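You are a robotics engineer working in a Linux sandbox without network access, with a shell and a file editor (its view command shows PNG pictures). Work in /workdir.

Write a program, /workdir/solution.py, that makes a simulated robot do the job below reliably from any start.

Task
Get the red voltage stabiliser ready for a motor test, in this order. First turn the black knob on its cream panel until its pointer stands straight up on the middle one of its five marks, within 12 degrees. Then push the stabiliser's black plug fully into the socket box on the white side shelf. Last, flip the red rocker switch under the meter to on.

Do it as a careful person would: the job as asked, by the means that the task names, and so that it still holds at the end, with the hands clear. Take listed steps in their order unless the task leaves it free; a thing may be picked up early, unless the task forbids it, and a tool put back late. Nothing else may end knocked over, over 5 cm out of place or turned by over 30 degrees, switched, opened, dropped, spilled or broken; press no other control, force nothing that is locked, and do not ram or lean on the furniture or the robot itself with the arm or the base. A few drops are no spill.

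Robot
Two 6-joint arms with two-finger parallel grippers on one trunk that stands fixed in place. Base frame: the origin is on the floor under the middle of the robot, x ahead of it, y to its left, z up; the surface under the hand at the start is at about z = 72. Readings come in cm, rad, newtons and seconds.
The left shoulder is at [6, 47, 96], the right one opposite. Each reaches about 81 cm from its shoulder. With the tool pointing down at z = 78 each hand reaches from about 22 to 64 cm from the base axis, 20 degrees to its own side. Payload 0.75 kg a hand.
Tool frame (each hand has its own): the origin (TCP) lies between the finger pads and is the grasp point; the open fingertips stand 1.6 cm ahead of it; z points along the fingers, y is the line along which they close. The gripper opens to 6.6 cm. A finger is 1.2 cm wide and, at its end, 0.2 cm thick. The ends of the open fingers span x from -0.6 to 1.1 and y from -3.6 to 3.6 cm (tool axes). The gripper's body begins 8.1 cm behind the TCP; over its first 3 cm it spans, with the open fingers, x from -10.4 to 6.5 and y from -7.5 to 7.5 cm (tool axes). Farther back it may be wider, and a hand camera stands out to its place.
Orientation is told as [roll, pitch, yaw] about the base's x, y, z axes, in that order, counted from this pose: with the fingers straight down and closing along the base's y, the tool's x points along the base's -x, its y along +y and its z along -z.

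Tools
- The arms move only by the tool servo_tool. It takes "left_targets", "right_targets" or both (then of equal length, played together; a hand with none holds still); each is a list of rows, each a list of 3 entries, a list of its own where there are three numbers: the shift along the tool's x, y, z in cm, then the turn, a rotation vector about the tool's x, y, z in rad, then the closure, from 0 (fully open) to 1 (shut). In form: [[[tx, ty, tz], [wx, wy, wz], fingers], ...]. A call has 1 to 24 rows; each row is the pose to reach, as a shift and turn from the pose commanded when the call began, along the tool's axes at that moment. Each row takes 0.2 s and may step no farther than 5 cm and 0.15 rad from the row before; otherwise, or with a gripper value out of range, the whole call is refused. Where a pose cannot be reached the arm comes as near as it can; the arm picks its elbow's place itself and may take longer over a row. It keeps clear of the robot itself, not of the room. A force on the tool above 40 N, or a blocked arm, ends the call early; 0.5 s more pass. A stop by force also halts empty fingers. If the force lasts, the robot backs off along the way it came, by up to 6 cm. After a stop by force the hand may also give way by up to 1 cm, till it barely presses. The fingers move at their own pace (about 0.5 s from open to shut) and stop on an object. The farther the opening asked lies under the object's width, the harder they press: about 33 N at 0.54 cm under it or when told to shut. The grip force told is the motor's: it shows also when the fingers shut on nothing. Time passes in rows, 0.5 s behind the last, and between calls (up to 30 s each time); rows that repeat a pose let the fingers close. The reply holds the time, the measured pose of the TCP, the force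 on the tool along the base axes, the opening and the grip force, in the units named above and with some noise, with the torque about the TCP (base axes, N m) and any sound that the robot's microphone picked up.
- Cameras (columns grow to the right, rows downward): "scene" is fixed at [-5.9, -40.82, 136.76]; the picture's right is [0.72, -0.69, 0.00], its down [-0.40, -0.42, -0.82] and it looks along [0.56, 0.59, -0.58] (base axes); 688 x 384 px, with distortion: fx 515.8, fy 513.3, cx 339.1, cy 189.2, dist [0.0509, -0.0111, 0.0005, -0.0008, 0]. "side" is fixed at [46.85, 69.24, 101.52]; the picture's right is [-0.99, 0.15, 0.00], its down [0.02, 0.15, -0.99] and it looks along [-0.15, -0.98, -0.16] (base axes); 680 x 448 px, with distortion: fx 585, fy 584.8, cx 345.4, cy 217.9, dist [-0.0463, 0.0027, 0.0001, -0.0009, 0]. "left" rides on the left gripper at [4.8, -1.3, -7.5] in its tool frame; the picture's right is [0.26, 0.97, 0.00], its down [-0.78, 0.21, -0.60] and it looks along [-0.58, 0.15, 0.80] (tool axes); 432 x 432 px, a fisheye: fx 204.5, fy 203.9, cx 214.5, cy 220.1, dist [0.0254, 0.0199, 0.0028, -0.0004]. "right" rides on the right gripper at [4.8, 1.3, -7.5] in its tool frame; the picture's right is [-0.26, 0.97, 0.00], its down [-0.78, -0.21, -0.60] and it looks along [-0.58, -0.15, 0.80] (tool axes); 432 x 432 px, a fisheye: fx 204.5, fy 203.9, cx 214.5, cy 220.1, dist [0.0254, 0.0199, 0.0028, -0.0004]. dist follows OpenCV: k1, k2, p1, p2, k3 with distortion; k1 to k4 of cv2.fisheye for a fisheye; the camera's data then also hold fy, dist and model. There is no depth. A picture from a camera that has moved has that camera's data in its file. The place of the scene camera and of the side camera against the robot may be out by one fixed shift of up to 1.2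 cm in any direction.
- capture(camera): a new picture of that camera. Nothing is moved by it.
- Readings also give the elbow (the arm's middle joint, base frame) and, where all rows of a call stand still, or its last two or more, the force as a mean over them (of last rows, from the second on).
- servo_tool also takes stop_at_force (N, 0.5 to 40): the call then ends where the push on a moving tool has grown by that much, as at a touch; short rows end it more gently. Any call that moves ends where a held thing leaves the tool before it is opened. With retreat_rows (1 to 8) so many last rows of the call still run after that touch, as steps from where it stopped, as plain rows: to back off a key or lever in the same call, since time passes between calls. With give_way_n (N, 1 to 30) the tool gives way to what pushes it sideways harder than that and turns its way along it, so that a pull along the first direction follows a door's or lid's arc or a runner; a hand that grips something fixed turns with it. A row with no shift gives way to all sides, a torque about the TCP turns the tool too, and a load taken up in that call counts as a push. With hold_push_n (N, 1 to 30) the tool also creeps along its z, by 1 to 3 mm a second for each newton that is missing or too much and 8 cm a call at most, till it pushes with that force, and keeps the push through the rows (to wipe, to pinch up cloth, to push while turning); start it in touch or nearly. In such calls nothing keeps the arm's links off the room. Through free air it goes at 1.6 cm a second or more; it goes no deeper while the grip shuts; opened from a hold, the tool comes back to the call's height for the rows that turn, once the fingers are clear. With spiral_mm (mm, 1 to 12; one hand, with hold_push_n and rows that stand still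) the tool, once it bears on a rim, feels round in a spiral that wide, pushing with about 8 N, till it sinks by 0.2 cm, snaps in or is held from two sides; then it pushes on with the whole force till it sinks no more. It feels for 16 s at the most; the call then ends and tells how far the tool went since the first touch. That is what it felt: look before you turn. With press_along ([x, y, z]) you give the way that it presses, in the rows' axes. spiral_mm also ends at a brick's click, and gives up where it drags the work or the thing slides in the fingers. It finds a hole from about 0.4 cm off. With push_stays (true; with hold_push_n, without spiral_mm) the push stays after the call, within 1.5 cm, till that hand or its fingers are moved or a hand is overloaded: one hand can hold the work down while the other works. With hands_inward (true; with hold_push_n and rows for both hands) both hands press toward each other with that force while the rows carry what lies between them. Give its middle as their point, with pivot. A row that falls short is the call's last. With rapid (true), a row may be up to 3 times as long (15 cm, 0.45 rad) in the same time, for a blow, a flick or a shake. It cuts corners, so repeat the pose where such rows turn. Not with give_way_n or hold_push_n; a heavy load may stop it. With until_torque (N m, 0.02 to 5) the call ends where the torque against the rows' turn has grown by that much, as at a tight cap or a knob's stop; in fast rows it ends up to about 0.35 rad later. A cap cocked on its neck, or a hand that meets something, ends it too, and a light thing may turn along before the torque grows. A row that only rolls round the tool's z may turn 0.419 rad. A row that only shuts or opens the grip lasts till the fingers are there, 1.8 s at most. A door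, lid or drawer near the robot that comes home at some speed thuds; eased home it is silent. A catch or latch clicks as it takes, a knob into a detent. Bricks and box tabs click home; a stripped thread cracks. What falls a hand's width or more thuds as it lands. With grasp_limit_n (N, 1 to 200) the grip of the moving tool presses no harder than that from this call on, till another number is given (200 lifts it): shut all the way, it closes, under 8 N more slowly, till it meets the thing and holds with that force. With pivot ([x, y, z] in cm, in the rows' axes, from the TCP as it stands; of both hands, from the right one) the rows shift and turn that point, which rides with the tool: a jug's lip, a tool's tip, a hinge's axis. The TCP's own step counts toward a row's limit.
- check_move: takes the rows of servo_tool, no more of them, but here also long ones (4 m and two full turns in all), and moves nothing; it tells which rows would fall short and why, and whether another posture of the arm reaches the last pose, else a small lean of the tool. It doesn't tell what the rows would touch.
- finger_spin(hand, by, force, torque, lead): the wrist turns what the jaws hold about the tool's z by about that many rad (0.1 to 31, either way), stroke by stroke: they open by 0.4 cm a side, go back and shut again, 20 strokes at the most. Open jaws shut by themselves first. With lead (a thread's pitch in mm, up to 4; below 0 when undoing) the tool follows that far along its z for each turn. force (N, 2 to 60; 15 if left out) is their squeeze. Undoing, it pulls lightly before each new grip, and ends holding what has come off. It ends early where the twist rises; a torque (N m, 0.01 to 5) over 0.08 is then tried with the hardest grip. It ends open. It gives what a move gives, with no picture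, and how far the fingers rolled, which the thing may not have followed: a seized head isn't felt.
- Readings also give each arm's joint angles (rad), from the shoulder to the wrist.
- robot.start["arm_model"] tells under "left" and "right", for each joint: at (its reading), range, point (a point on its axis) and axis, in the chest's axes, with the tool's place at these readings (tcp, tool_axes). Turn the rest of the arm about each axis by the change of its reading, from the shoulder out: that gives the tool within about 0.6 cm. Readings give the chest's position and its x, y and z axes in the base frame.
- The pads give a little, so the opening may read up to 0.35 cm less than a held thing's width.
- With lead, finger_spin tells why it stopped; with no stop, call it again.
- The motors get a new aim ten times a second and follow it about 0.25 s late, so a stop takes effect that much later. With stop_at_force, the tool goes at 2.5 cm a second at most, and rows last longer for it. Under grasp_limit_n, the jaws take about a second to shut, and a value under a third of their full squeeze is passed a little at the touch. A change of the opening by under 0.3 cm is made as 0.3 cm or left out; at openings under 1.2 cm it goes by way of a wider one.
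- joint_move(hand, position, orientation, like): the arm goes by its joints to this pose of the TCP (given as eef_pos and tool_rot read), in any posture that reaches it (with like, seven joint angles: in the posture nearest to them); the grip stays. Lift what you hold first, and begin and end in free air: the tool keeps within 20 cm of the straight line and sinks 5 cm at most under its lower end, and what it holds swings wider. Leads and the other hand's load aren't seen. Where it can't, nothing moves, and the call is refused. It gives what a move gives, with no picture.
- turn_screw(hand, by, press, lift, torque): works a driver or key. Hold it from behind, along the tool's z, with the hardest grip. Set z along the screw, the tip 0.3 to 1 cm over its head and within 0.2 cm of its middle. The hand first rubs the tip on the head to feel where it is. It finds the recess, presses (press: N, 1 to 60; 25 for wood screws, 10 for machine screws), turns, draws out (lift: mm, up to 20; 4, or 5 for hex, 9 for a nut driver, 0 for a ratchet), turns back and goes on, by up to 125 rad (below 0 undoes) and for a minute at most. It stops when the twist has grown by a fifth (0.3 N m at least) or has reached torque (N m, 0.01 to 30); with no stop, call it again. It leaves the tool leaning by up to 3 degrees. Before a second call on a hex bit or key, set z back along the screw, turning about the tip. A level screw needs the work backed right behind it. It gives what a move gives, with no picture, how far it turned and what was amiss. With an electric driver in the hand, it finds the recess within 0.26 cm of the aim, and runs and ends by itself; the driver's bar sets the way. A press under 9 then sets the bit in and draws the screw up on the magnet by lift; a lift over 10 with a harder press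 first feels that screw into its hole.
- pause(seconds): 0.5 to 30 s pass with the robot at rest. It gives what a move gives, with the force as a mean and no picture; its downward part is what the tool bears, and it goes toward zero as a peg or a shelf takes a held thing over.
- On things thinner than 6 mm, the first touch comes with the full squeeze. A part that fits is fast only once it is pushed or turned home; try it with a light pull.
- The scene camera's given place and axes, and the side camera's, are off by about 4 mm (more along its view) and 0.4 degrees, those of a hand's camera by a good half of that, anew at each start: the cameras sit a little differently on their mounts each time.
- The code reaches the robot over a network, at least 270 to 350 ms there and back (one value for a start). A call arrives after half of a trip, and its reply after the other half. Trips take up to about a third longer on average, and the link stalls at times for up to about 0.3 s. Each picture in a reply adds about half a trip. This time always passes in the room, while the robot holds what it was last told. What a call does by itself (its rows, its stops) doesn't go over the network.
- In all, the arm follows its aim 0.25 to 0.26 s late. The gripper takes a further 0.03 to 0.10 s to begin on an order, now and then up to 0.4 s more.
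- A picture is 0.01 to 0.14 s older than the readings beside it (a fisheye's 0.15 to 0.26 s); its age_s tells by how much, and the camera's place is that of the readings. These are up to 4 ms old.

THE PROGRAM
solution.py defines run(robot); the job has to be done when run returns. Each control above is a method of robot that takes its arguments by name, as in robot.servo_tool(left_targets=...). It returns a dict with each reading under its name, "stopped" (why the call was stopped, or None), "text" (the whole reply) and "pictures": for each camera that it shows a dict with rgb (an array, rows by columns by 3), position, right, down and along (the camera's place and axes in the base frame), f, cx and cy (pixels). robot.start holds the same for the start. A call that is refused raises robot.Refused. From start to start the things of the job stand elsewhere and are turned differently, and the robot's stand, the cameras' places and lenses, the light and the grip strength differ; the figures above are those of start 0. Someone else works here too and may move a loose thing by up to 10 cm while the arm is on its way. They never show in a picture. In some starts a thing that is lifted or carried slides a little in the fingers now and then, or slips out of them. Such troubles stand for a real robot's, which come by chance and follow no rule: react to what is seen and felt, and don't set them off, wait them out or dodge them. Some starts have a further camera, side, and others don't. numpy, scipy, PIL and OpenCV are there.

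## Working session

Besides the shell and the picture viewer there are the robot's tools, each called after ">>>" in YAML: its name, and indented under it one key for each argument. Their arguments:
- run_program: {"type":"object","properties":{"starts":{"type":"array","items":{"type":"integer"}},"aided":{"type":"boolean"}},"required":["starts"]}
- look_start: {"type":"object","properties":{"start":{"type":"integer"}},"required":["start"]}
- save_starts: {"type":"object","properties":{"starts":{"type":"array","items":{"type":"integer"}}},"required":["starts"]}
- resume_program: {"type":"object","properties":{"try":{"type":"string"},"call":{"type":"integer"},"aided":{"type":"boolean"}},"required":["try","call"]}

Start 0 reads:
clock: 0.0
left_eef_pos: [39.06, 14.85, 97.85]
left_tool_rot: [0.011, 0.011, -0.002]
left_contact_force: [0.7, -0.2, 0.3]
left_ft_torque: [0.03, 0.03, 0.01]
left_opening: 6.6
left_grasp_force: 0.0
left_joint angles: [0.771, 0.379, 0.0, 1.319, 0.0, 1.457, 0.77]
left_elbow: [17.9, 35.4, 121.7]
right_eef_pos: [37.03, -19.41, 99.98]
right_tool_rot: [-0.007, 0.009, 0.0]
right_contact_force: [0.1, 0.3, -0.2]
right_ft_torque: [0.02, 0.02, 0.03]
right_opening: 6.6
right_grasp_force: 0.0
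right_joint angles: [0.726, 0.208, 0.0, 1.503, 0.002, 1.443, 0.724]
right_elbow: [14.99, -39.0, 124.1]
chest position: [-0.01, 0.02, 96.01]
chest axes: [[1.0, -0.0002, 0.0], [0.0002, 1.0, 0.0], [0.0, 0.0, 1.0]]
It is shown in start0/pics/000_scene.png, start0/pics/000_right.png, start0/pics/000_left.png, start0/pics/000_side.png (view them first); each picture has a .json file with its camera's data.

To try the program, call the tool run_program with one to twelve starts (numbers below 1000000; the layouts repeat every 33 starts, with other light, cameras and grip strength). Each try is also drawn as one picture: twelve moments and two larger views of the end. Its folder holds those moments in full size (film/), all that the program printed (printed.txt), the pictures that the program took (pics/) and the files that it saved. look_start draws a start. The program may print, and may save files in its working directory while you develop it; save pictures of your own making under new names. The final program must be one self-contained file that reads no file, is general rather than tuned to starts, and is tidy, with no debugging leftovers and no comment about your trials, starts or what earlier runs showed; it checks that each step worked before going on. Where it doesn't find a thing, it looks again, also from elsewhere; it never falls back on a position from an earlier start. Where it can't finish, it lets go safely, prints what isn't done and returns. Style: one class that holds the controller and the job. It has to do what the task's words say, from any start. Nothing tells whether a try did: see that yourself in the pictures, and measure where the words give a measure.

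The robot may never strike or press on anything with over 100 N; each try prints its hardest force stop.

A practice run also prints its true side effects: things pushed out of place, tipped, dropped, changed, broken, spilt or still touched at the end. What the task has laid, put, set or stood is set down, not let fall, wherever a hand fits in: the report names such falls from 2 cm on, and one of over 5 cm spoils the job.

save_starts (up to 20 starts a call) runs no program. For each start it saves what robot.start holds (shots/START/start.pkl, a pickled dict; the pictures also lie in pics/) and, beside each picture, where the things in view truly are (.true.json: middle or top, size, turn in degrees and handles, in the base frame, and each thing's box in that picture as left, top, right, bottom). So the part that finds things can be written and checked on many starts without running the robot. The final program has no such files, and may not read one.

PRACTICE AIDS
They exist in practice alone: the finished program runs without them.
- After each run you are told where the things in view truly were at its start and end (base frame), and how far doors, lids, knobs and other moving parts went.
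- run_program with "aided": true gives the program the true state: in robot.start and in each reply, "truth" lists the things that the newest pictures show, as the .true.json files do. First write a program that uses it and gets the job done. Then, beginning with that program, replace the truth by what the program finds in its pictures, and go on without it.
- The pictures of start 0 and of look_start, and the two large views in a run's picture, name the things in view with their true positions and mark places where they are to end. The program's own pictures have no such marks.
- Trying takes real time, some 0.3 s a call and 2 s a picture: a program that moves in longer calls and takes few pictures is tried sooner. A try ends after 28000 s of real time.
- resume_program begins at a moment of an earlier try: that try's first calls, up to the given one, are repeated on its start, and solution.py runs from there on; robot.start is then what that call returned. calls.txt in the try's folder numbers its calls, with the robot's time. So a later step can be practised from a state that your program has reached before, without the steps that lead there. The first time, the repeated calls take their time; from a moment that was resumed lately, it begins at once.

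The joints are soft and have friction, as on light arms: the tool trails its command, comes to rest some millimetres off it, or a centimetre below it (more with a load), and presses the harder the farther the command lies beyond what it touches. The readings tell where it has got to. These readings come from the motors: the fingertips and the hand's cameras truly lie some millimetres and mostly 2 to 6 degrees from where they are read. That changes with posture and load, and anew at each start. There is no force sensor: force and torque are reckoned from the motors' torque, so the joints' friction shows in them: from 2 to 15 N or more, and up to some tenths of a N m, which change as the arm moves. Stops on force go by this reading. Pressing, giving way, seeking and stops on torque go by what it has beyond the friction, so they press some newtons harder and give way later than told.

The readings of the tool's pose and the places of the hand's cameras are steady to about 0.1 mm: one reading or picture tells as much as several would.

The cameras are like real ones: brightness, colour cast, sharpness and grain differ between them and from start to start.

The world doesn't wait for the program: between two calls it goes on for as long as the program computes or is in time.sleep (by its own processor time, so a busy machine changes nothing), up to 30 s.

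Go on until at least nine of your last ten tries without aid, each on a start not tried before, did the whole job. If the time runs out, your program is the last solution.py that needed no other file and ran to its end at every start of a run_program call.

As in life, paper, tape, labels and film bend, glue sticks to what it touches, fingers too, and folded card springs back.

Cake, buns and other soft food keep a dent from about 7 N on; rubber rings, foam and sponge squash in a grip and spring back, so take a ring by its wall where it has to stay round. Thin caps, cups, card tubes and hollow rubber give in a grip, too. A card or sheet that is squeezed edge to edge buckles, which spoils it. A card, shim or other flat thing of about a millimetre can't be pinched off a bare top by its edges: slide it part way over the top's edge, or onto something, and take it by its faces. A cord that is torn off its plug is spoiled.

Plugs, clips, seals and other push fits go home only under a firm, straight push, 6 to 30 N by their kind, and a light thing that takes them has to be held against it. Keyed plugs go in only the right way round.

```bash
cd /workdir; ls -laR . | head -50; for f in start0/pics/*.json; do echo $f; cat $f; echo; done; nproc; free -g; python3 -c "import cv2, numpy, scipy; print(cv2.__version__, numpy.__version__, scipy.__version__)"
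```

```text
.:
total 16
drwxr-xr-x  4 agent agent 4096 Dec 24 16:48 .
drwxr-xr-x 22 root  root  4096 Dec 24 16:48 ..
drwxr-xr-x  2 agent agent 4096 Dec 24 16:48 pics
drwxr-xr-x  3 agent agent 4096 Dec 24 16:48 start0

./pics:
total 8
drwxr-xr-x 2 agent agent 4096 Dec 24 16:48 .
drwxr-xr-x 4 agent agent 4096 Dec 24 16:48 ..

./start0:
total 12
drwxr-xr-x 3 agent agent 4096 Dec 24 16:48 .
drwxr-xr-x 4 agent agent 4096 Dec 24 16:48 ..
drwxr-xr-x 2 agent agent 4096 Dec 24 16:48 pics

./start0/pics:
total 1300
drwxr-xr-x 2 agent agent   4096 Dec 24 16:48 .
drwxr-xr-x 3 agent agent   4096 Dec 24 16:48 ..
-rw-r--r-- 1 agent agent    270 Jan  1  1970 000_left.json
-rw-r--r-- 1 agent agent 237528 Jan  1  1970 000_left.png
-rw-r--r-- 1 agent agent    275 Jan  1  1970 000_right.json
-rw-r--r-- 1 agent agent 252813 Jan  1  1970 000_right.png
-rw-r--r-- 1 agent agent    273 Jan  1  1970 000_scene.json
-rw-r--r-- 1 agent agent 358417 Jan  1  1970 000_scene.png
-rw-r--r-- 1 agent agent    275 Jan  1  1970 000_side.json
-rw-r--r-- 1 agent agent 454077 Jan  1  1970 000_side.png
start0/pics/000_left.json
{"position": [34.38, 13.52, 105.42], "right": [-0.254, 0.9671, 0.0142], "down": [0.782, 0.1967, 0.5914], "along": [0.5691, 0.1613, -0.8062], "f": 204.5, "cx": 214.5, "cy": 220.1, "fy": 203.9, "dist": [0.0254, 0.0199, 0.0028, -0.0004], "model": "fisheye", "age_s": 0.207}
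start0/pics/000_right.json
{"position": [32.35, -18.18, 107.45], "right": [0.2566, 0.9665, -0.0073], "down": [0.7806, -0.2028, 0.5911], "along": [0.5698, -0.1574, -0.8066], "f": 204.5, "cx": 214.5, "cy": 220.1, "fy": 203.9, "dist": [0.0254, 0.0199, 0.0028, -0.0004], "model": "fisheye", "age_s": 0.224}
start0/pics/000_scene.json
{"position": [-5.9, -40.82, 136.76], "right": [0.7231, -0.6908, 0.0], "down": [-0.398, -0.4166, -0.8174], "along": [0.5646, 0.591, -0.5761], "f": 515.8, "cx": 339.1, "cy": 189.2, "fy": 513.3, "dist": [0.0509, -0.0111, 0.0005, -0.0008, 0], "model": "radial", "age_s": 0.021}
start0/pics/000_side.json
{"position": [46.85, 69.24, 101.52], "right": [-0.9884, 0.1521, 0.0], "down": [0.0236, 0.1535, -0.9879], "along": [-0.1503, -0.9764, -0.1553], "f": 585.0, "cx": 345.4, "cy": 217.9, "fy": 584.8, "dist": [-0.0463, 0.0027, 0.0001, -0.0009, 0], "model": "radial", "age_s": 0.027}
2
               total        used        free      shared  buff/cache   available
Mem:               3           0           3           0           0           3
Swap:              0           0           0
4.12.0 2.3.5 1.16.1
```

View /workdir/start0/pics/000_scene.png

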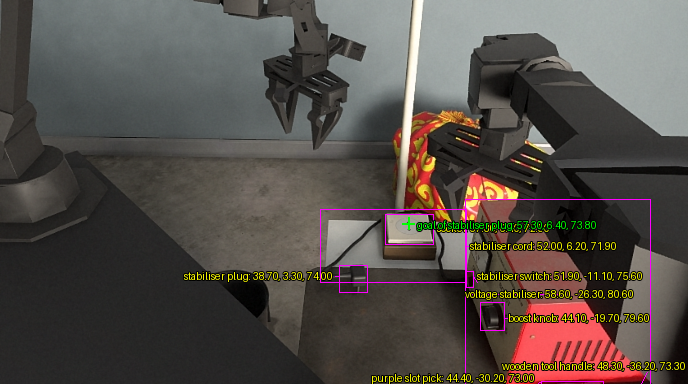

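View /workdir/start0/pics/000_right.png

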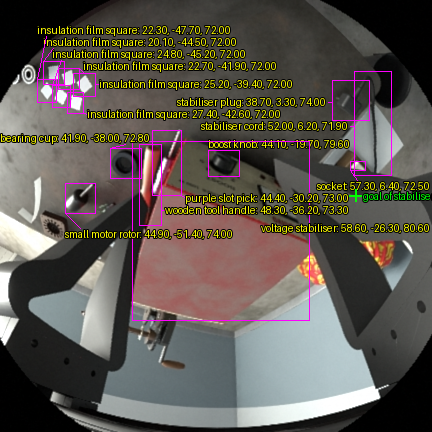

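View /workdir/start0/pics/000_left.png

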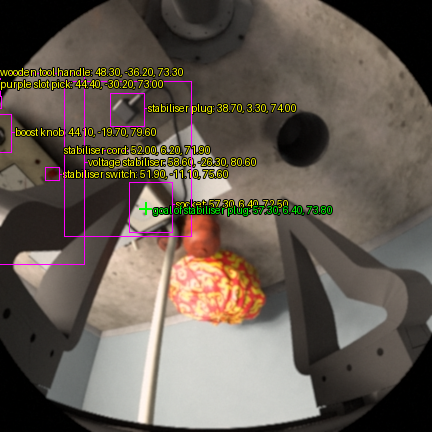

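View /workdir/start0/pics/000_side.png

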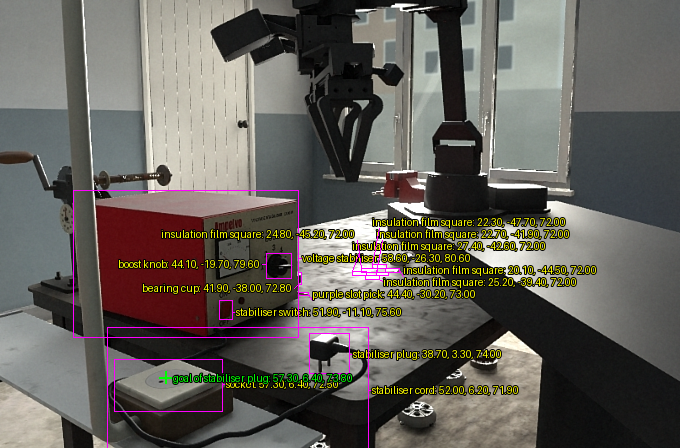

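>>> save_starts:
  starts: [0,1,2,3,4,5,6,7,8,9,10,11,12,13,14,15,16,17,18,19]

```text
shots/0: start.pkl, pics/000_scene.true.json, pics/000_right.true.json, pics/000_left.true.json, pics/000_side.true.json
shots/1: start.pkl, pics/000_scene.true.json, pics/000_right.true.json, pics/000_left.true.json, pics/000_side.true.json
shots/2: start.pkl, pics/000_scene.true.json, pics/000_right.true.json, pics/000_left.true.json, pics/000_side.true.json
shots/3: start.pkl, pics/000_scene.true.json, pics/000_right.true.json, pics/000_left.true.json, pics/000_side.true.json
shots/4: start.pkl, pics/000_scene.true.json, pics/000_right.true.json, pics/000_left.true.json, pics/000_side.true.json
shots/5: start.pkl, pics/000_scene.true.json, pics/000_right.true.json, pics/000_left.true.json, pics/000_side.true.json
shots/6: start.pkl, pics/000_scene.true.json, pics/000_right.true.json, pics/000_left.true.json, pics/000_side.true.json
shots/7: start.pkl, pics/000_scene.true.json, pics/000_right.true.json, pics/000_left.true.json, pics/000_side.true.json
shots/8: start.pkl, pics/000_scene.true.json, pics/000_right.true.json, pics/000_left.true.json, pics/000_side.true.json
shots/9: start.pkl, pics/000_scene.true.json, pics/000_right.true.json, pics/000_left.true.json, pics/000_side.true.json
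shots/10: start.pkl, pics/000_scene.true.json, pics/000_right.true.json, pics/000_left.true.json, pics/000_side.true.json
shots/11: start.pkl, pics/000_scene.true.json, pics/000_right.true.json, pics/000_left.true.json, pics/000_side.true.json
shots/12: start.pkl, pics/000_scene.true.json, pics/000_right.true.json, pics/000_left.true.json, pics/000_side.true.json
shots/13: start.pkl, pics/000_scene.true.json, pics/000_right.true.json, pics/000_left.true.json, pics/000_side.true.json
shots/14: start.pkl, pics/000_scene.true.json, pics/000_right.true.json, pics/000_left.true.json, pics/000_side.true.json
shots/15: start.pkl, pics/000_scene.true.json, pics/000_right.true.json, pics/000_left.true.json, pics/000_side.true.json
shots/16: start.pkl, pics/000_scene.true.json, pics/000_right.true.json, pics/000_left.true.json, pics/000_side.true.json
shots/17: start.pkl, pics/000_scene.true.json, pics/000_right.true.json, pics/000_left.true.json, pics/000_side.true.json
shots/18: start.pkl, pics/000_scene.true.json, pics/000_right.true.json, pics/000_left.true.json, pics/000_side.true.json
shots/19: start.pkl, pics/000_scene.true.json, pics/000_right.true.json, pics/000_left.true.json, pics/000_side.true.json
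```

```bash
cd /workdir; ls shots/0 shots/0/pics; for f in shots/0/pics/*.true.json; do echo $f; cat $f; echo; done; python3 -c "
import pickle
d=pickle.load(open('shots/0/start.pkl','rb'))
for k,v in d.items():
    if k=='pictures':
        for c,p in v.items(): print(c,{a:(b if a!='rgb' else b.shape) for a,b in p.items()})
    else: print(k,repr(v))
"
```

```text
shots/0:
pics
start.pkl

shots/0/pics:
000_left.json
000_left.png
000_left.true.json
000_right.json
000_right.png
000_right.true.json
000_scene.json
000_scene.png
000_scene.true.json
000_side.json
000_side.png
000_side.true.json
shots/0/pics/000_left.true.json
{"time_s": 0.0, "things": [{"name": "boost knob", "centre": [44.1, -19.7, 79.6], "handles": [[43.7, -19.3, 79.6]], "moves": "turns", "axis": [0.77, -0.64, 0.0], "pivot": [44.7, -20.2, 79.6], "now": 0.0, "shut_open": [0.0, 160.0], "box": [-20, 114, 11, 152]}, {"name": "stabiliser plug", "centre": [38.7, 3.3, 74.0], "size": [3.4, 4.5, 4.0], "yaw": -127.0, "tilt": 2, "foot_top_z": [72.0, 76.1], "box": [110, 93, 144, 126]}, {"name": "socket", "centre": [57.3, 6.4, 72.5], "size": [8.4, 8.4, 1.9], "yaw": 45.0, "tilt": 0, "foot_top_z": [71.6, 73.4], "box": [129, 182, 172, 232]}, {"name": "stabiliser switch", "centre": [51.9, -11.1, 75.6], "handles": [[51.5, -10.7, 76.3]], "moves": "turns", "axis": [0.64, 0.77, 0.0], "pivot": [52.1, -11.3, 75.7], "now": -12.0, "shut_open": [-12.0, 12.0], "box": [45, 167, 59, 180]}, {"name": "voltage stabiliser", "centre": [58.6, -26.3, 80.6], "size": [21.5, 30.1, 17.2], "yaw": 50.0, "tilt": 0, "foot_top_z": [72.0, 89.2], "box": [-33, 73, 84, 264]}, {"name": "stabiliser cord", "centre": [52.0, 6.2, 71.9], "corners": [[54.3, 14.2, 69.5], [35.2, 6.8, 74.2], [53.4, -9.5, 73.4], [63.5, 7.9, 72.9]], "top_z": 75.1, "box": [64, 81, 191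, 236]}, {"name": "purple slot pick", "centre": [44.4, -30.2, 73.0], "size": [14.0, 2.1, 2.1], "yaw": 140.0, "tilt": 9, "foot_top_z": [71.8, 74.2], "box": [-6, 96, 1, 108]}, {"name": "bearing cup", "centre": [41.9, -38.0, 72.8], "size": [5.2, 5.2, 1.6], "yaw": 45.0, "tilt": 0, "foot_top_z": [72.0, 73.6]}, {"name": "wooden tool handle", "centre": [48.3, -36.2, 73.3], "size": [18.2, 2.5, 2.5], "yaw": 146.0, "tilt": 0, "foot_top_z": [72.0, 74.5], "box": [-20, 99, -9, 113]}, {"name": "insulation film square", "centre": [25.2, -39.4, 72.0], "corners": [[23.9, -38.5, 72.0], [24.3, -40.7, 72.0], [26.6, -40.3, 72.0], [26.2, -38.0, 72.0]], "top_z": 72.0, "own_corners": [[26.6, -40.3, 72.0], [26.2, -38.0, 72.0], [23.9, -38.5, 72.0], [24.3, -40.7, 72.0]], "lies_open": 1.0}, {"name": "insulation film square", "centre": [27.4, -42.6, 72.0], "corners": [[27.2, -41.0, 72.0], [25.7, -42.7, 72.0], [27.5, -44.3, 72.0], [29.0, -42.6, 72.0]], "top_z": 72.0, "own_corners": [[27.5, -44.3, 72.0], [29.0, -42.6, 72.0], [27.2, -41.0, 72.0], [25.7, -42.7, 72.0]], "lies_open": 1.0}, {"name": "insulation film square", "centre": [22.7, -41.9, 72.0], "corners": [[21.6, -40.6, 72.0], [21.4, -42.9, 72.0], [23.7, -43.2, 72.0], [24.0, -40.9, 72.0]], "top_z": 72.0, "own_corners": [[23.7, -43.2, 72.0], [24.0, -40.9, 72.0], [21.6, -40.6, 72.0], [21.4, -42.9, 72.0]], "lies_open": 1.0}, {"name": "insulation film square", "centre": [24.8, -45.2, 72.0], "corners": [[23.2, -44.8, 72.0], [24.5, -46.8, 72.0], [26.4, -45.6, 72.0], [25.2, -43.6, 72.0]], "top_z": 72.0, "own_corners": [[24.5, -46.8, 72.0], [26.4, -45.6, 72.0], [25.2, -43.6, 72.0], [23.2, -44.8, 72.0]], "lies_open": 1.0}, {"name": "insulation film square", "centre": [20.1, -44.5, 72.0], "corners": [[19.5, -42.9, 72.0], [18.6, -45.0, 72.0], [20.8, -46.0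, 72.0], [21.7, -43.9, 72.0]], "top_z": 72.0, "own_corners": [[20.8, -46.0, 72.0], [21.7, -43.9, 72.0], [19.5, -42.9, 72.0], [18.6, -45.0, 72.0]], "lies_open": 1.0}, {"name": "insulation film square", "centre": [22.3, -47.7, 72.0], "corners": [[20.8, -46.9, 72.0], [21.5, -49.2, 72.0], [23.7, -48.6, 72.0], [23.1, -46.3, 72.0]], "top_z": 72.0, "own_corners": [[21.5, -49.2, 72.0], [23.7, -48.6, 72.0], [23.1, -46.3, 72.0], [20.8, -46.9, 72.0]], "lies_open": 1.0}, {"name": "small motor rotor", "centre": [44.9, -51.4, 74.0], "size": [10.3, 4.0, 4.0], "yaw": 107.0, "tilt": 11, "foot_top_z": [71.6, 76.3]}]}
shots/0/pics/000_right.true.json
{"time_s": 0.0, "things": [{"name": "boost knob", "centre": [44.1, -19.7, 79.6], "handles": [[43.7, -19.3, 79.6]], "moves": "turns", "axis": [0.77, -0.64, 0.0], "pivot": [44.7, -20.2, 79.6], "now": 0.0, "shut_open": [0.0, 160.0], "box": [208, 150, 239, 176]}, {"name": "stabiliser plug", "centre": [38.7, 3.3, 74.0], "size": [3.4, 4.5, 4.0], "yaw": -127.0, "tilt": 2, "foot_top_z": [72.0, 76.1], "box": [332, 80, 369, 120]}, {"name": "socket", "centre": [57.3, 6.4, 72.5], "size": [8.4, 8.4, 1.9], "yaw": 45.0, "tilt": 0, "foot_top_z": [71.6, 73.4], "box": [350, 161, 365, 170]}, {"name": "stabiliser switch", "centre": [51.9, -11.1, 75.6], "handles": [[51.5, -10.7, 76.3]], "moves": "turns", "axis": [0.64, 0.77, 0.0], "pivot": [52.1, -11.3, 75.7], "now": -12.0, "shut_open": [-12.0, 12.0]}, {"name": "voltage stabiliser", "centre": [58.6, -26.3, 80.6], "size": [21.5, 30.1, 17.2], "yaw": 50.0, "tilt": 0, "foot_top_z": [72.0, 89.2], "box": [132, 141, 309, 320]}, {"name": "stabiliser cord", "centre": [52.0, 6.2, 71.9], "corners": [[54.3, 14.2, 69.5], [35.2, 6.8, 74.2], [53.4, -9.5, 73.4], [63.5, 7.9, 72.9]], "top_z": 75.1, "box": [354, 71, 391, 175]}, {"name":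 "purple slot pick", "centre": [44.4, -30.2, 73.0], "size": [14.0, 2.1, 2.1], "yaw": 140.0, "tilt": 9, "foot_top_z": [71.8, 74.2], "box": [152, 130, 181, 195]}, {"name": "bearing cup", "centre": [41.9, -38.0, 72.8], "size": [5.2, 5.2, 1.6], "yaw": 45.0, "tilt": 0, "foot_top_z": [72.0, 73.6], "box": [110, 148, 141, 178]}, {"name": "wooden tool handle", "centre": [48.3, -36.2, 73.3], "size": [18.2, 2.5, 2.5], "yaw": 146.0, "tilt": 0, "foot_top_z": [72.0, 74.5], "box": [139, 144, 161, 225]}, {"name": "insulation film square", "centre": [25.2, -39.4, 72.0], "corners": [[23.9, -38.5, 72.0], [24.3, -40.7, 72.0], [26.6, -40.3, 72.0], [26.2, -38.0, 72.0]], "top_z": 72.0, "own_corners": [[26.6, -40.3, 72.0], [26.2, -38.0, 72.0], [23.9, -38.5, 72.0], [24.3, -40.7, 72.0]], "lies_open": 1.0, "box": [73, 73, 95, 96]}, {"name": "insulation film square", "centre": [27.4, -42.6, 72.0], "corners": [[27.2, -41.0, 72.0], [25.7, -42.7, 72.0], [27.5, -44.3, 72.0], [29.0, -42.6, 72.0]], "top_z": 72.0, "own_corners": [[27.5, -44.3, 72.0], [29.0, -42.6, 72.0], [27.2, -41.0, 72.0], [25.7, -42.7, 72.0]], "lies_open": 1.0, "box": [67, 92, 83, 113]}, {"name": "insulation film square", "centre": [22.7, -41.9, 72.0], "corners": [[21.6, -40.6, 72.0], [21.4, -42.9, 72.0], [23.7, -43.2, 72.0], [24.0, -40.9, 72.0]], "top_z": 72.0, "own_corners": [[23.7, -43.2, 72.0], [24.0, -40.9, 72.0], [21.6, -40.6, 72.0], [21.4, -42.9, 72.0]], "lies_open": 1.0, "box": [58, 68, 79, 89]}, {"name": "insulation film square", "centre": [24.8, -45.2, 72.0], "corners": [[23.2, -44.8, 72.0], [24.5, -46.8, 72.0], [26.4, -45.6, 72.0], [25.2, -43.6, 72.0]], "top_z": 72.0, "own_corners": [[24.5, -46.8, 72.0], [26.4, -45.6, 72.0], [25.2, -43.6, 72.0], [23.2, -44.8, 72.0]], "lies_open": 1.0, "box": [52, 85, 70, 107]}, {"name": "insulation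 film square", "centre": [20.1, -44.5, 72.0], "corners": [[19.5, -42.9, 72.0], [18.6, -45.0, 72.0], [20.8, -46.0, 72.0], [21.7, -43.9, 72.0]], "top_z": 72.0, "own_corners": [[20.8, -46.0, 72.0], [21.7, -43.9, 72.0], [19.5, -42.9, 72.0], [18.6, -45.0, 72.0]], "lies_open": 1.0, "box": [43, 61, 64, 84]}, {"name": "insulation film square", "centre": [22.3, -47.7, 72.0], "corners": [[20.8, -46.9, 72.0], [21.5, -49.2, 72.0], [23.7, -48.6, 72.0], [23.1, -46.3, 72.0]], "top_z": 72.0, "own_corners": [[21.5, -49.2, 72.0], [23.7, -48.6, 72.0], [23.1, -46.3, 72.0], [20.8, -46.9, 72.0]], "lies_open": 1.0, "box": [37, 79, 56, 102]}, {"name": "small motor rotor", "centre": [44.9, -51.4, 74.0], "size": [10.3, 4.0, 4.0], "yaw": 107.0, "tilt": 11, "foot_top_z": [71.6, 76.3], "box": [65, 183, 95, 213]}]}
shots/0/pics/000_scene.true.json
{"time_s": 0.0, "things": [{"name": "boost knob", "centre": [44.1, -19.7, 79.6], "handles": [[43.7, -19.3, 79.6]], "moves": "turns", "axis": [0.77, -0.64, 0.0], "pivot": [44.7, -20.2, 79.6], "now": 0.0, "shut_open": [0.0, 160.0], "box": [480, 302, 504, 330]}, {"name": "stabiliser plug", "centre": [38.7, 3.3, 74.0], "size": [3.4, 4.5, 4.0], "yaw": -127.0, "tilt": 2, "foot_top_z": [72.0, 76.1], "box": [339, 265, 367, 292]}, {"name": "socket", "centre": [57.3, 6.4, 72.5], "size": [8.4, 8.4, 1.9], "yaw": 45.0, "tilt": 0, "foot_top_z": [71.6, 73.4], "box": [385, 214, 433, 244]}, {"name": "stabiliser switch", "centre": [51.9, -11.1, 75.6], "handles": [[51.5, -10.7, 76.3]], "moves": "turns", "axis": [0.64, 0.77, 0.0], "pivot": [52.1, -11.3, 75.7], "now": -12.0, "shut_open": [-12.0, 12.0], "box": [466, 271, 473, 287]}, {"name": "voltage stabiliser", "centre": [58.6, -26.3, 80.6], "size": [21.5, 30.1, 17.2], "yaw": 50.0, "tilt": 0, "foot_top_z": [72.0, 89.2], "box":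 [465, 199, 650, 388]}, {"name": "stabiliser cord", "centre": [52.0, 6.2, 71.9], "corners": [[54.3, 14.2, 69.5], [35.2, 6.8, 74.2], [53.4, -9.5, 73.4], [63.5, 7.9, 72.9]], "top_z": 75.1, "box": [320, 209, 466, 282]}, {"name": "purple slot pick", "centre": [44.4, -30.2, 73.0], "size": [14.0, 2.1, 2.1], "yaw": 140.0, "tilt": 9, "foot_top_z": [71.8, 74.2], "box": [541, 381, 603, 387]}, {"name": "bearing cup", "centre": [41.9, -38.0, 72.8], "size": [5.2, 5.2, 1.6], "yaw": 45.0, "tilt": 0, "foot_top_z": [72.0, 73.6]}, {"name": "wooden tool handle", "centre": [48.3, -36.2, 73.3], "size": [18.2, 2.5, 2.5], "yaw": 146.0, "tilt": 0, "foot_top_z": [72.0, 74.5], "box": [640, 385, 655, 388]}, {"name": "insulation film square", "centre": [25.2, -39.4, 72.0], "corners": [[23.9, -38.5, 72.0], [24.3, -40.7, 72.0], [26.6, -40.3, 72.0], [26.2, -38.0, 72.0]], "top_z": 72.0, "own_corners": [[26.6, -40.3, 72.0], [26.2, -38.0, 72.0], [23.9, -38.5, 72.0], [24.3, -40.7, 72.0]], "lies_open": 1.0}, {"name": "insulation film square", "centre": [27.4, -42.6, 72.0], "corners": [[27.2, -41.0, 72.0], [25.7, -42.7, 72.0], [27.5, -44.3, 72.0], [29.0, -42.6, 72.0]], "top_z": 72.0, "own_corners": [[27.5, -44.3, 72.0], [29.0, -42.6, 72.0], [27.2, -41.0, 72.0], [25.7, -42.7, 72.0]], "lies_open": 1.0}, {"name": "insulation film square", "centre": [22.7, -41.9, 72.0], "corners": [[21.6, -40.6, 72.0], [21.4, -42.9, 72.0], [23.7, -43.2, 72.0], [24.0, -40.9, 72.0]], "top_z": 72.0, "own_corners": [[23.7, -43.2, 72.0], [24.0, -40.9, 72.0], [21.6, -40.6, 72.0], [21.4, -42.9, 72.0]], "lies_open": 1.0}, {"name": "insulation film square", "centre": [24.8, -45.2, 72.0], "corners": [[23.2, -44.8, 72.0], [24.5, -46.8, 72.0], [26.4, -45.6, 72.0], [25.2, -43.6, 72.0]], "top_z": 72.0, "own_corners": [[24.5, -46.8, 72.0], [26.4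, -45.6, 72.0], [25.2, -43.6, 72.0], [23.2, -44.8, 72.0]], "lies_open": 1.0}, {"name": "insulation film square", "centre": [20.1, -44.5, 72.0], "corners": [[19.5, -42.9, 72.0], [18.6, -45.0, 72.0], [20.8, -46.0, 72.0], [21.7, -43.9, 72.0]], "top_z": 72.0, "own_corners": [[20.8, -46.0, 72.0], [21.7, -43.9, 72.0], [19.5, -42.9, 72.0], [18.6, -45.0, 72.0]], "lies_open": 1.0}, {"name": "insulation film square", "centre": [22.3, -47.7, 72.0], "corners": [[20.8, -46.9, 72.0], [21.5, -49.2, 72.0], [23.7, -48.6, 72.0], [23.1, -46.3, 72.0]], "top_z": 72.0, "own_corners": [[21.5, -49.2, 72.0], [23.7, -48.6, 72.0], [23.1, -46.3, 72.0], [20.8, -46.9, 72.0]], "lies_open": 1.0}, {"name": "small motor rotor", "centre": [44.9, -51.4, 74.0], "size": [10.3, 4.0, 4.0], "yaw": 107.0, "tilt": 11, "foot_top_z": [71.6, 76.3]}]}
shots/0/pics/000_side.true.json
{"time_s": 0.0, "things": [{"name": "boost knob", "centre": [44.1, -19.7, 79.6], "handles": [[43.7, -19.3, 79.6]], "moves": "turns", "axis": [0.77, -0.64, 0.0], "pivot": [44.7, -20.2, 79.6], "now": 0.0, "shut_open": [0.0, 160.0], "box": [266, 253, 291, 278]}, {"name": "stabiliser plug", "centre": [38.7, 3.3, 74.0], "size": [3.4, 4.5, 4.0], "yaw": -127.0, "tilt": 2, "foot_top_z": [72.0, 76.1], "box": [309, 333, 349, 373]}, {"name": "socket", "centre": [57.3, 6.4, 72.5], "size": [8.4, 8.4, 1.9], "yaw": 45.0, "tilt": 0, "foot_top_z": [71.6, 73.4], "box": [114, 359, 222, 411]}, {"name": "stabiliser switch", "centre": [51.9, -11.1, 75.6], "handles": [[51.5, -10.7, 76.3]], "moves": "turns", "axis": [0.64, 0.77, 0.0], "pivot": [52.1, -11.3, 75.7], "now": -12.0, "shut_open": [-12.0, 12.0], "box": [219, 300, 232, 319]}, {"name": "voltage stabiliser", "centre": [58.6, -26.3, 80.6], "size": [21.5, 30.1, 17.2], "yaw": 50.0, "tilt": 0, "foot_top_z": [72.0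, 89.2], "box": [73, 190, 298, 337]}, {"name": "stabiliser cord", "centre": [52.0, 6.2, 71.9], "corners": [[54.3, 14.2, 69.5], [35.2, 6.8, 74.2], [53.4, -9.5, 73.4], [63.5, 7.9, 72.9]], "top_z": 75.1, "box": [107, 327, 368, 451]}, {"name": "purple slot pick", "centre": [44.4, -30.2, 73.0], "size": [14.0, 2.1, 2.1], "yaw": 140.0, "tilt": 9, "foot_top_z": [71.8, 74.2], "box": [298, 292, 308, 295]}, {"name": "bearing cup", "centre": [41.9, -38.0, 72.8], "size": [5.2, 5.2, 1.6], "yaw": 45.0, "tilt": 0, "foot_top_z": [72.0, 73.6], "box": [298, 272, 301, 284]}, {"name": "wooden tool handle", "centre": [48.3, -36.2, 73.3], "size": [18.2, 2.5, 2.5], "yaw": 146.0, "tilt": 0, "foot_top_z": [72.0, 74.5]}, {"name": "insulation film square", "centre": [25.2, -39.4, 72.0], "corners": [[23.9, -38.5, 72.0], [24.3, -40.7, 72.0], [26.6, -40.3, 72.0], [26.2, -38.0, 72.0]], "top_z": 72.0, "own_corners": [[26.6, -40.3, 72.0], [26.2, -38.0, 72.0], [23.9, -38.5, 72.0], [24.3, -40.7, 72.0]], "lies_open": 1.0, "box": [365, 275, 379, 279]}, {"name": "insulation film square", "centre": [27.4, -42.6, 72.0], "corners": [[27.2, -41.0, 72.0], [25.7, -42.7, 72.0], [27.5, -44.3, 72.0], [29.0, -42.6, 72.0]], "top_z": 72.0, "own_corners": [[27.5, -44.3, 72.0], [29.0, -42.6, 72.0], [27.2, -41.0, 72.0], [25.7, -42.7, 72.0]], "lies_open": 1.0, "box": [352, 271, 366, 275]}, {"name": "insulation film square", "centre": [22.7, -41.9, 72.0], "corners": [[21.6, -40.6, 72.0], [21.4, -42.9, 72.0], [23.7, -43.2, 72.0], [24.0, -40.9, 72.0]], "top_z": 72.0, "own_corners": [[23.7, -43.2, 72.0], [24.0, -40.9, 72.0], [21.6, -40.6, 72.0], [21.4, -42.9, 72.0]], "lies_open": 1.0, "box": [376, 272, 388, 275]}, {"name": "insulation film square", "centre": [24.8, -45.2, 72.0], "corners": [[23.2, -44.8, 72.0], [24.5, -46.8, 72.0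], [26.4, -45.6, 72.0], [25.2, -43.6, 72.0]], "top_z": 72.0, "own_corners": [[24.5, -46.8, 72.0], [26.4, -45.6, 72.0], [25.2, -43.6, 72.0], [23.2, -44.8, 72.0]], "lies_open": 1.0, "box": [361, 268, 377, 272]}, {"name": "insulation film square", "centre": [20.1, -44.5, 72.0], "corners": [[19.5, -42.9, 72.0], [18.6, -45.0, 72.0], [20.8, -46.0, 72.0], [21.7, -43.9, 72.0]], "top_z": 72.0, "own_corners": [[20.8, -46.0, 72.0], [21.7, -43.9, 72.0], [19.5, -42.9, 72.0], [18.6, -45.0, 72.0]], "lies_open": 1.0, "box": [385, 268, 399, 272]}, {"name": "insulation film square", "centre": [22.3, -47.7, 72.0], "corners": [[20.8, -46.9, 72.0], [21.5, -49.2, 72.0], [23.7, -48.6, 72.0], [23.1, -46.3, 72.0]], "top_z": 72.0, "own_corners": [[21.5, -49.2, 72.0], [23.7, -48.6, 72.0], [23.1, -46.3, 72.0], [20.8, -46.9, 72.0]], "lies_open": 1.0, "box": [372, 264, 386, 268]}, {"name": "small motor rotor", "centre": [44.9, -51.4, 74.0], "size": [10.3, 4.0, 4.0], "yaw": 107.0, "tilt": 11, "foot_top_z": [71.6, 76.3]}]}
stopped None
text 'clock: 0.0\nleft_eef_pos: [39.06, 14.85, 97.85]\nleft_tool_rot: [0.011, 0.011, -0.002]\nleft_contact_force: [0.7, -0.2, 0.3]\nleft_ft_torque: [0.03, 0.03, 0.01]\nleft_opening: 6.6\nleft_grasp_force: 0.0\nleft_joint angles: [0.771, 0.379, 0.0, 1.319, 0.0, 1.457, 0.77]\nleft_elbow: [17.9, 35.4, 121.7]\nright_eef_pos: [37.03, -19.41, 99.98]\nright_tool_rot: [-0.007, 0.009, 0.0]\nright_contact_force: [0.1, 0.3, -0.2]\nright_ft_torque: [0.02, 0.02, 0.03]\nright_opening: 6.6\nright_grasp_force: 0.0\nright_joint angles: [0.726, 0.208, 0.0, 1.503, 0.002, 1.443, 0.724]\nright_elbow: [14.99, -39.0, 124.1]\nchest position: [-0.01, 0.02, 96.01]\nchest axes: [[1.0, -0.0002, 0.0], [0.0002, 1.0, 0.0], [0.0, 0.0, 1.0]]'
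clock 0.0
left_eef_pos [39.06, 14.85, 97.85]
left_tool_rot [0.011, 0.011, -0.002]
left_contact_force [0.7, -0.2, 0.3]
left_ft_torque [0.03, 0.03, 0.01]
left_opening 6.6
left_grasp_force 0.0
left_joint angles [0.771, 0.379, 0.0, 1.319, 0.0, 1.457, 0.77]
left_elbow [17.9, 35.4, 121.7]
right_eef_pos [37.03, -19.41, 99.98]
right_tool_rot [-0.007, 0.009, 0.0]
right_contact_force [0.1, 0.3, -0.2]
right_ft_torque [0.02, 0.02, 0.03]
right_opening 6.6
right_grasp_force 0.0
right_joint angles [0.726, 0.208, 0.0, 1.503, 0.002, 1.443, 0.724]
right_elbow [14.99, -39.0, 124.1]
chest position [-0.01, 0.02, 96.01]
chest axes [[1.0, -0.0002, 0.0], [0.0002, 1.0, 0.0], [0.0, 0.0, 1.0]]
scene {'position': array([ -5.9 , -40.82, 136.76]), 'right': array([ 0.7231, -0.6908,  0.    ]), 'down': array([-0.398 , -0.4166, -0.8174]), 'along': array([ 0.5646,  0.591 , -0.5761]), 'f': 515.8, 'cx': 339.1, 'cy': 189.2, 'fy': 513.3, 'dist': array([ 0.0509, -0.0111,  0.0005, -0.0008,  0.    ]), 'model': 'radial', 'age_s': 0.021, 'rgb': (384, 688, 3)}
right {'position': array([ 32.35, -18.18, 107.45]), 'right': array([ 0.2566,  0.9665, -0.0073]), 'down': array([ 0.7806, -0.2028,  0.5911]), 'along': array([ 0.5698, -0.1574, -0.8066]), 'f': 204.5, 'cx': 214.5, 'cy': 220.1, 'fy': 203.9, 'dist': array([ 0.0254,  0.0199,  0.0028, -0.0004]), 'model': 'fisheye', 'age_s': 0.224, 'rgb': (432, 432, 3)}
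left {'position': array([ 34.38,  13.52, 105.42]), 'right': array([-0.254 ,  0.9671,  0.0142]), 'down': array([0.782 , 0.1967, 0.5914]), 'along': array([ 0.5691,  0.1613, -0.8062]), 'f': 204.5, 'cx': 214.5, 'cy': 220.1, 'fy': 203.9, 'dist': array([ 0.0254,  0.0199,  0.0028, -0.0004]), 'model': 'fisheye', 'age_s': 0.207, 'rgb': (432, 432, 3)}
side {'position': array([ 46.85,  69.24, 101.52]), 'right': array([-0.9884,  0.1521,  0.    ]), 'down': array([ 0.0236,  0.1535, -0.9879]), 'along': array([-0.1503, -0.9764, -0.1553]), 'f': 585.0, 'cx': 345.4, 'cy': 217.9, 'fy': 584.8, 'dist': array([-0.0463,  0.0027,  0.0001, -0.0009,  0.    ]), 'model': 'radial', 'age_s': 0.027, 'rgb': (448, 680, 3)}
arm_model {'left': {'at': [0.77161, 0.37891, 0.0, 1.32034, -0.00035, 1.457, 0.76934], 'range': [[-3.05433, 3.05433], [-1.81514, 1.22173], [0.0, 0.0], [0.03491, 3.10669], [-3.05433, 3.05433], [-1.8326, 2.19911], [-3.05433, 3.05433]], 'point': [[6.0, 47.0, -4.81], [6.0, 47.0, 0.0], [6.0, 47.0, 0.0], [17.92, 35.4, 25.67], [32.14, 21.57, 23.11], [39.25, 14.66, 21.82], [39.14, 14.77, 11.35]], 'axis': [[0.0, 0.0, -1.0], [0.6973, 0.7168, 0.0], [0.0, 0.0, 0.0], [0.6973, 0.7168, 0.0], [-0.7109, 0.6915, 0.1281], [0.6973, 0.7168, 0.0003], [0.0104, -0.0105, 0.9999]], 'slides': [False, False, False, False, False, False, False], 'tcp': [39.05, 14.87, 1.85], 'tool_axes': [[-1.0, 0.0014, 0.0096], [0.0015, 0.9999, 0.0105], [-0.0096, 0.0105, -0.9999]]}, 'right': {'at': [0.72606, 0.20839, 0.0, 1.50203, 0.00105, 1.44269, 0.72501], 'range': [[-3.05433, 3.05433], [-1.81514, 1.22173], [0.0, 0.0], [0.03491, 3.10669], [-3.05433, 3.05433], [-1.8326, 2.19911], [-3.05433, 3.05433]], 'point': [[6.0, -47.0, -4.8], [6.0, -47.0, 0.0], [6.0, -47.0, 0.0], [15.0, -39.01, 28.12], [29.81, -25.86, 25.34], [37.21, -19.29, 23.95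], [37.11, -19.36, 13.47]], 'axis': [[0.0, 0.0, 1.0], [-0.6639, 0.7478, 0.0], [0.0, 0.0, 0.0], [-0.6639, 0.7478, 0.0], [0.7405, 0.6575, -0.1391], [-0.6638, 0.7479, 0.0011], [-0.0093, -0.0068, -0.9999]], 'slides': [False, False, False, False, False, False, False], 'tcp': [37.03, -19.42, 3.97], 'tool_axes': [[-1.0, -0.0001, 0.0085], [-0.0002, 1.0, -0.0068], [-0.0085, -0.0068, -0.9999]]}}
```

>>> save_starts:
  starts: [20,21,22,23,24,25,26,27,28,29,30,31,32]

```text
shots/20: start.pkl, pics/000_scene.true.json, pics/000_right.true.json, pics/000_left.true.json, pics/000_side.true.json
shots/21: start.pkl, pics/000_scene.true.json, pics/000_right.true.json, pics/000_left.true.json, pics/000_side.true.json
shots/22: start.pkl, pics/000_scene.true.json, pics/000_right.true.json, pics/000_left.true.json, pics/000_side.true.json
shots/23: start.pkl, pics/000_scene.true.json, pics/000_right.true.json, pics/000_left.true.json, pics/000_side.true.json
shots/24: start.pkl, pics/000_scene.true.json, pics/000_right.true.json, pics/000_left.true.json, pics/000_side.true.json
shots/25: start.pkl, pics/000_scene.true.json, pics/000_right.true.json, pics/000_left.true.json, pics/000_side.true.json
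shots/26: start.pkl, pics/000_scene.true.json, pics/000_right.true.json, pics/000_left.true.json, pics/000_side.true.json
shots/27: start.pkl, pics/000_scene.true.json, pics/000_right.true.json, pics/000_left.true.json, pics/000_side.true.json
shots/28: start.pkl, pics/000_scene.true.json, pics/000_right.true.json, pics/000_left.true.json, pics/000_side.true.json
shots/29: start.pkl, pics/000_scene.true.json, pics/000_right.true.json, pics/000_left.true.json, pics/000_side.true.json
shots/30: start.pkl, pics/000_scene.true.json, pics/000_right.true.json, pics/000_left.true.json, pics/000_side.true.json
shots/31: start.pkl, pics/000_scene.true.json, pics/000_right.true.json, pics/000_left.true.json, pics/000_side.true.json
shots/32: start.pkl, pics/000_scene.true.json, pics/000_right.true.json, pics/000_left.true.json, pics/000_side.true.json
```

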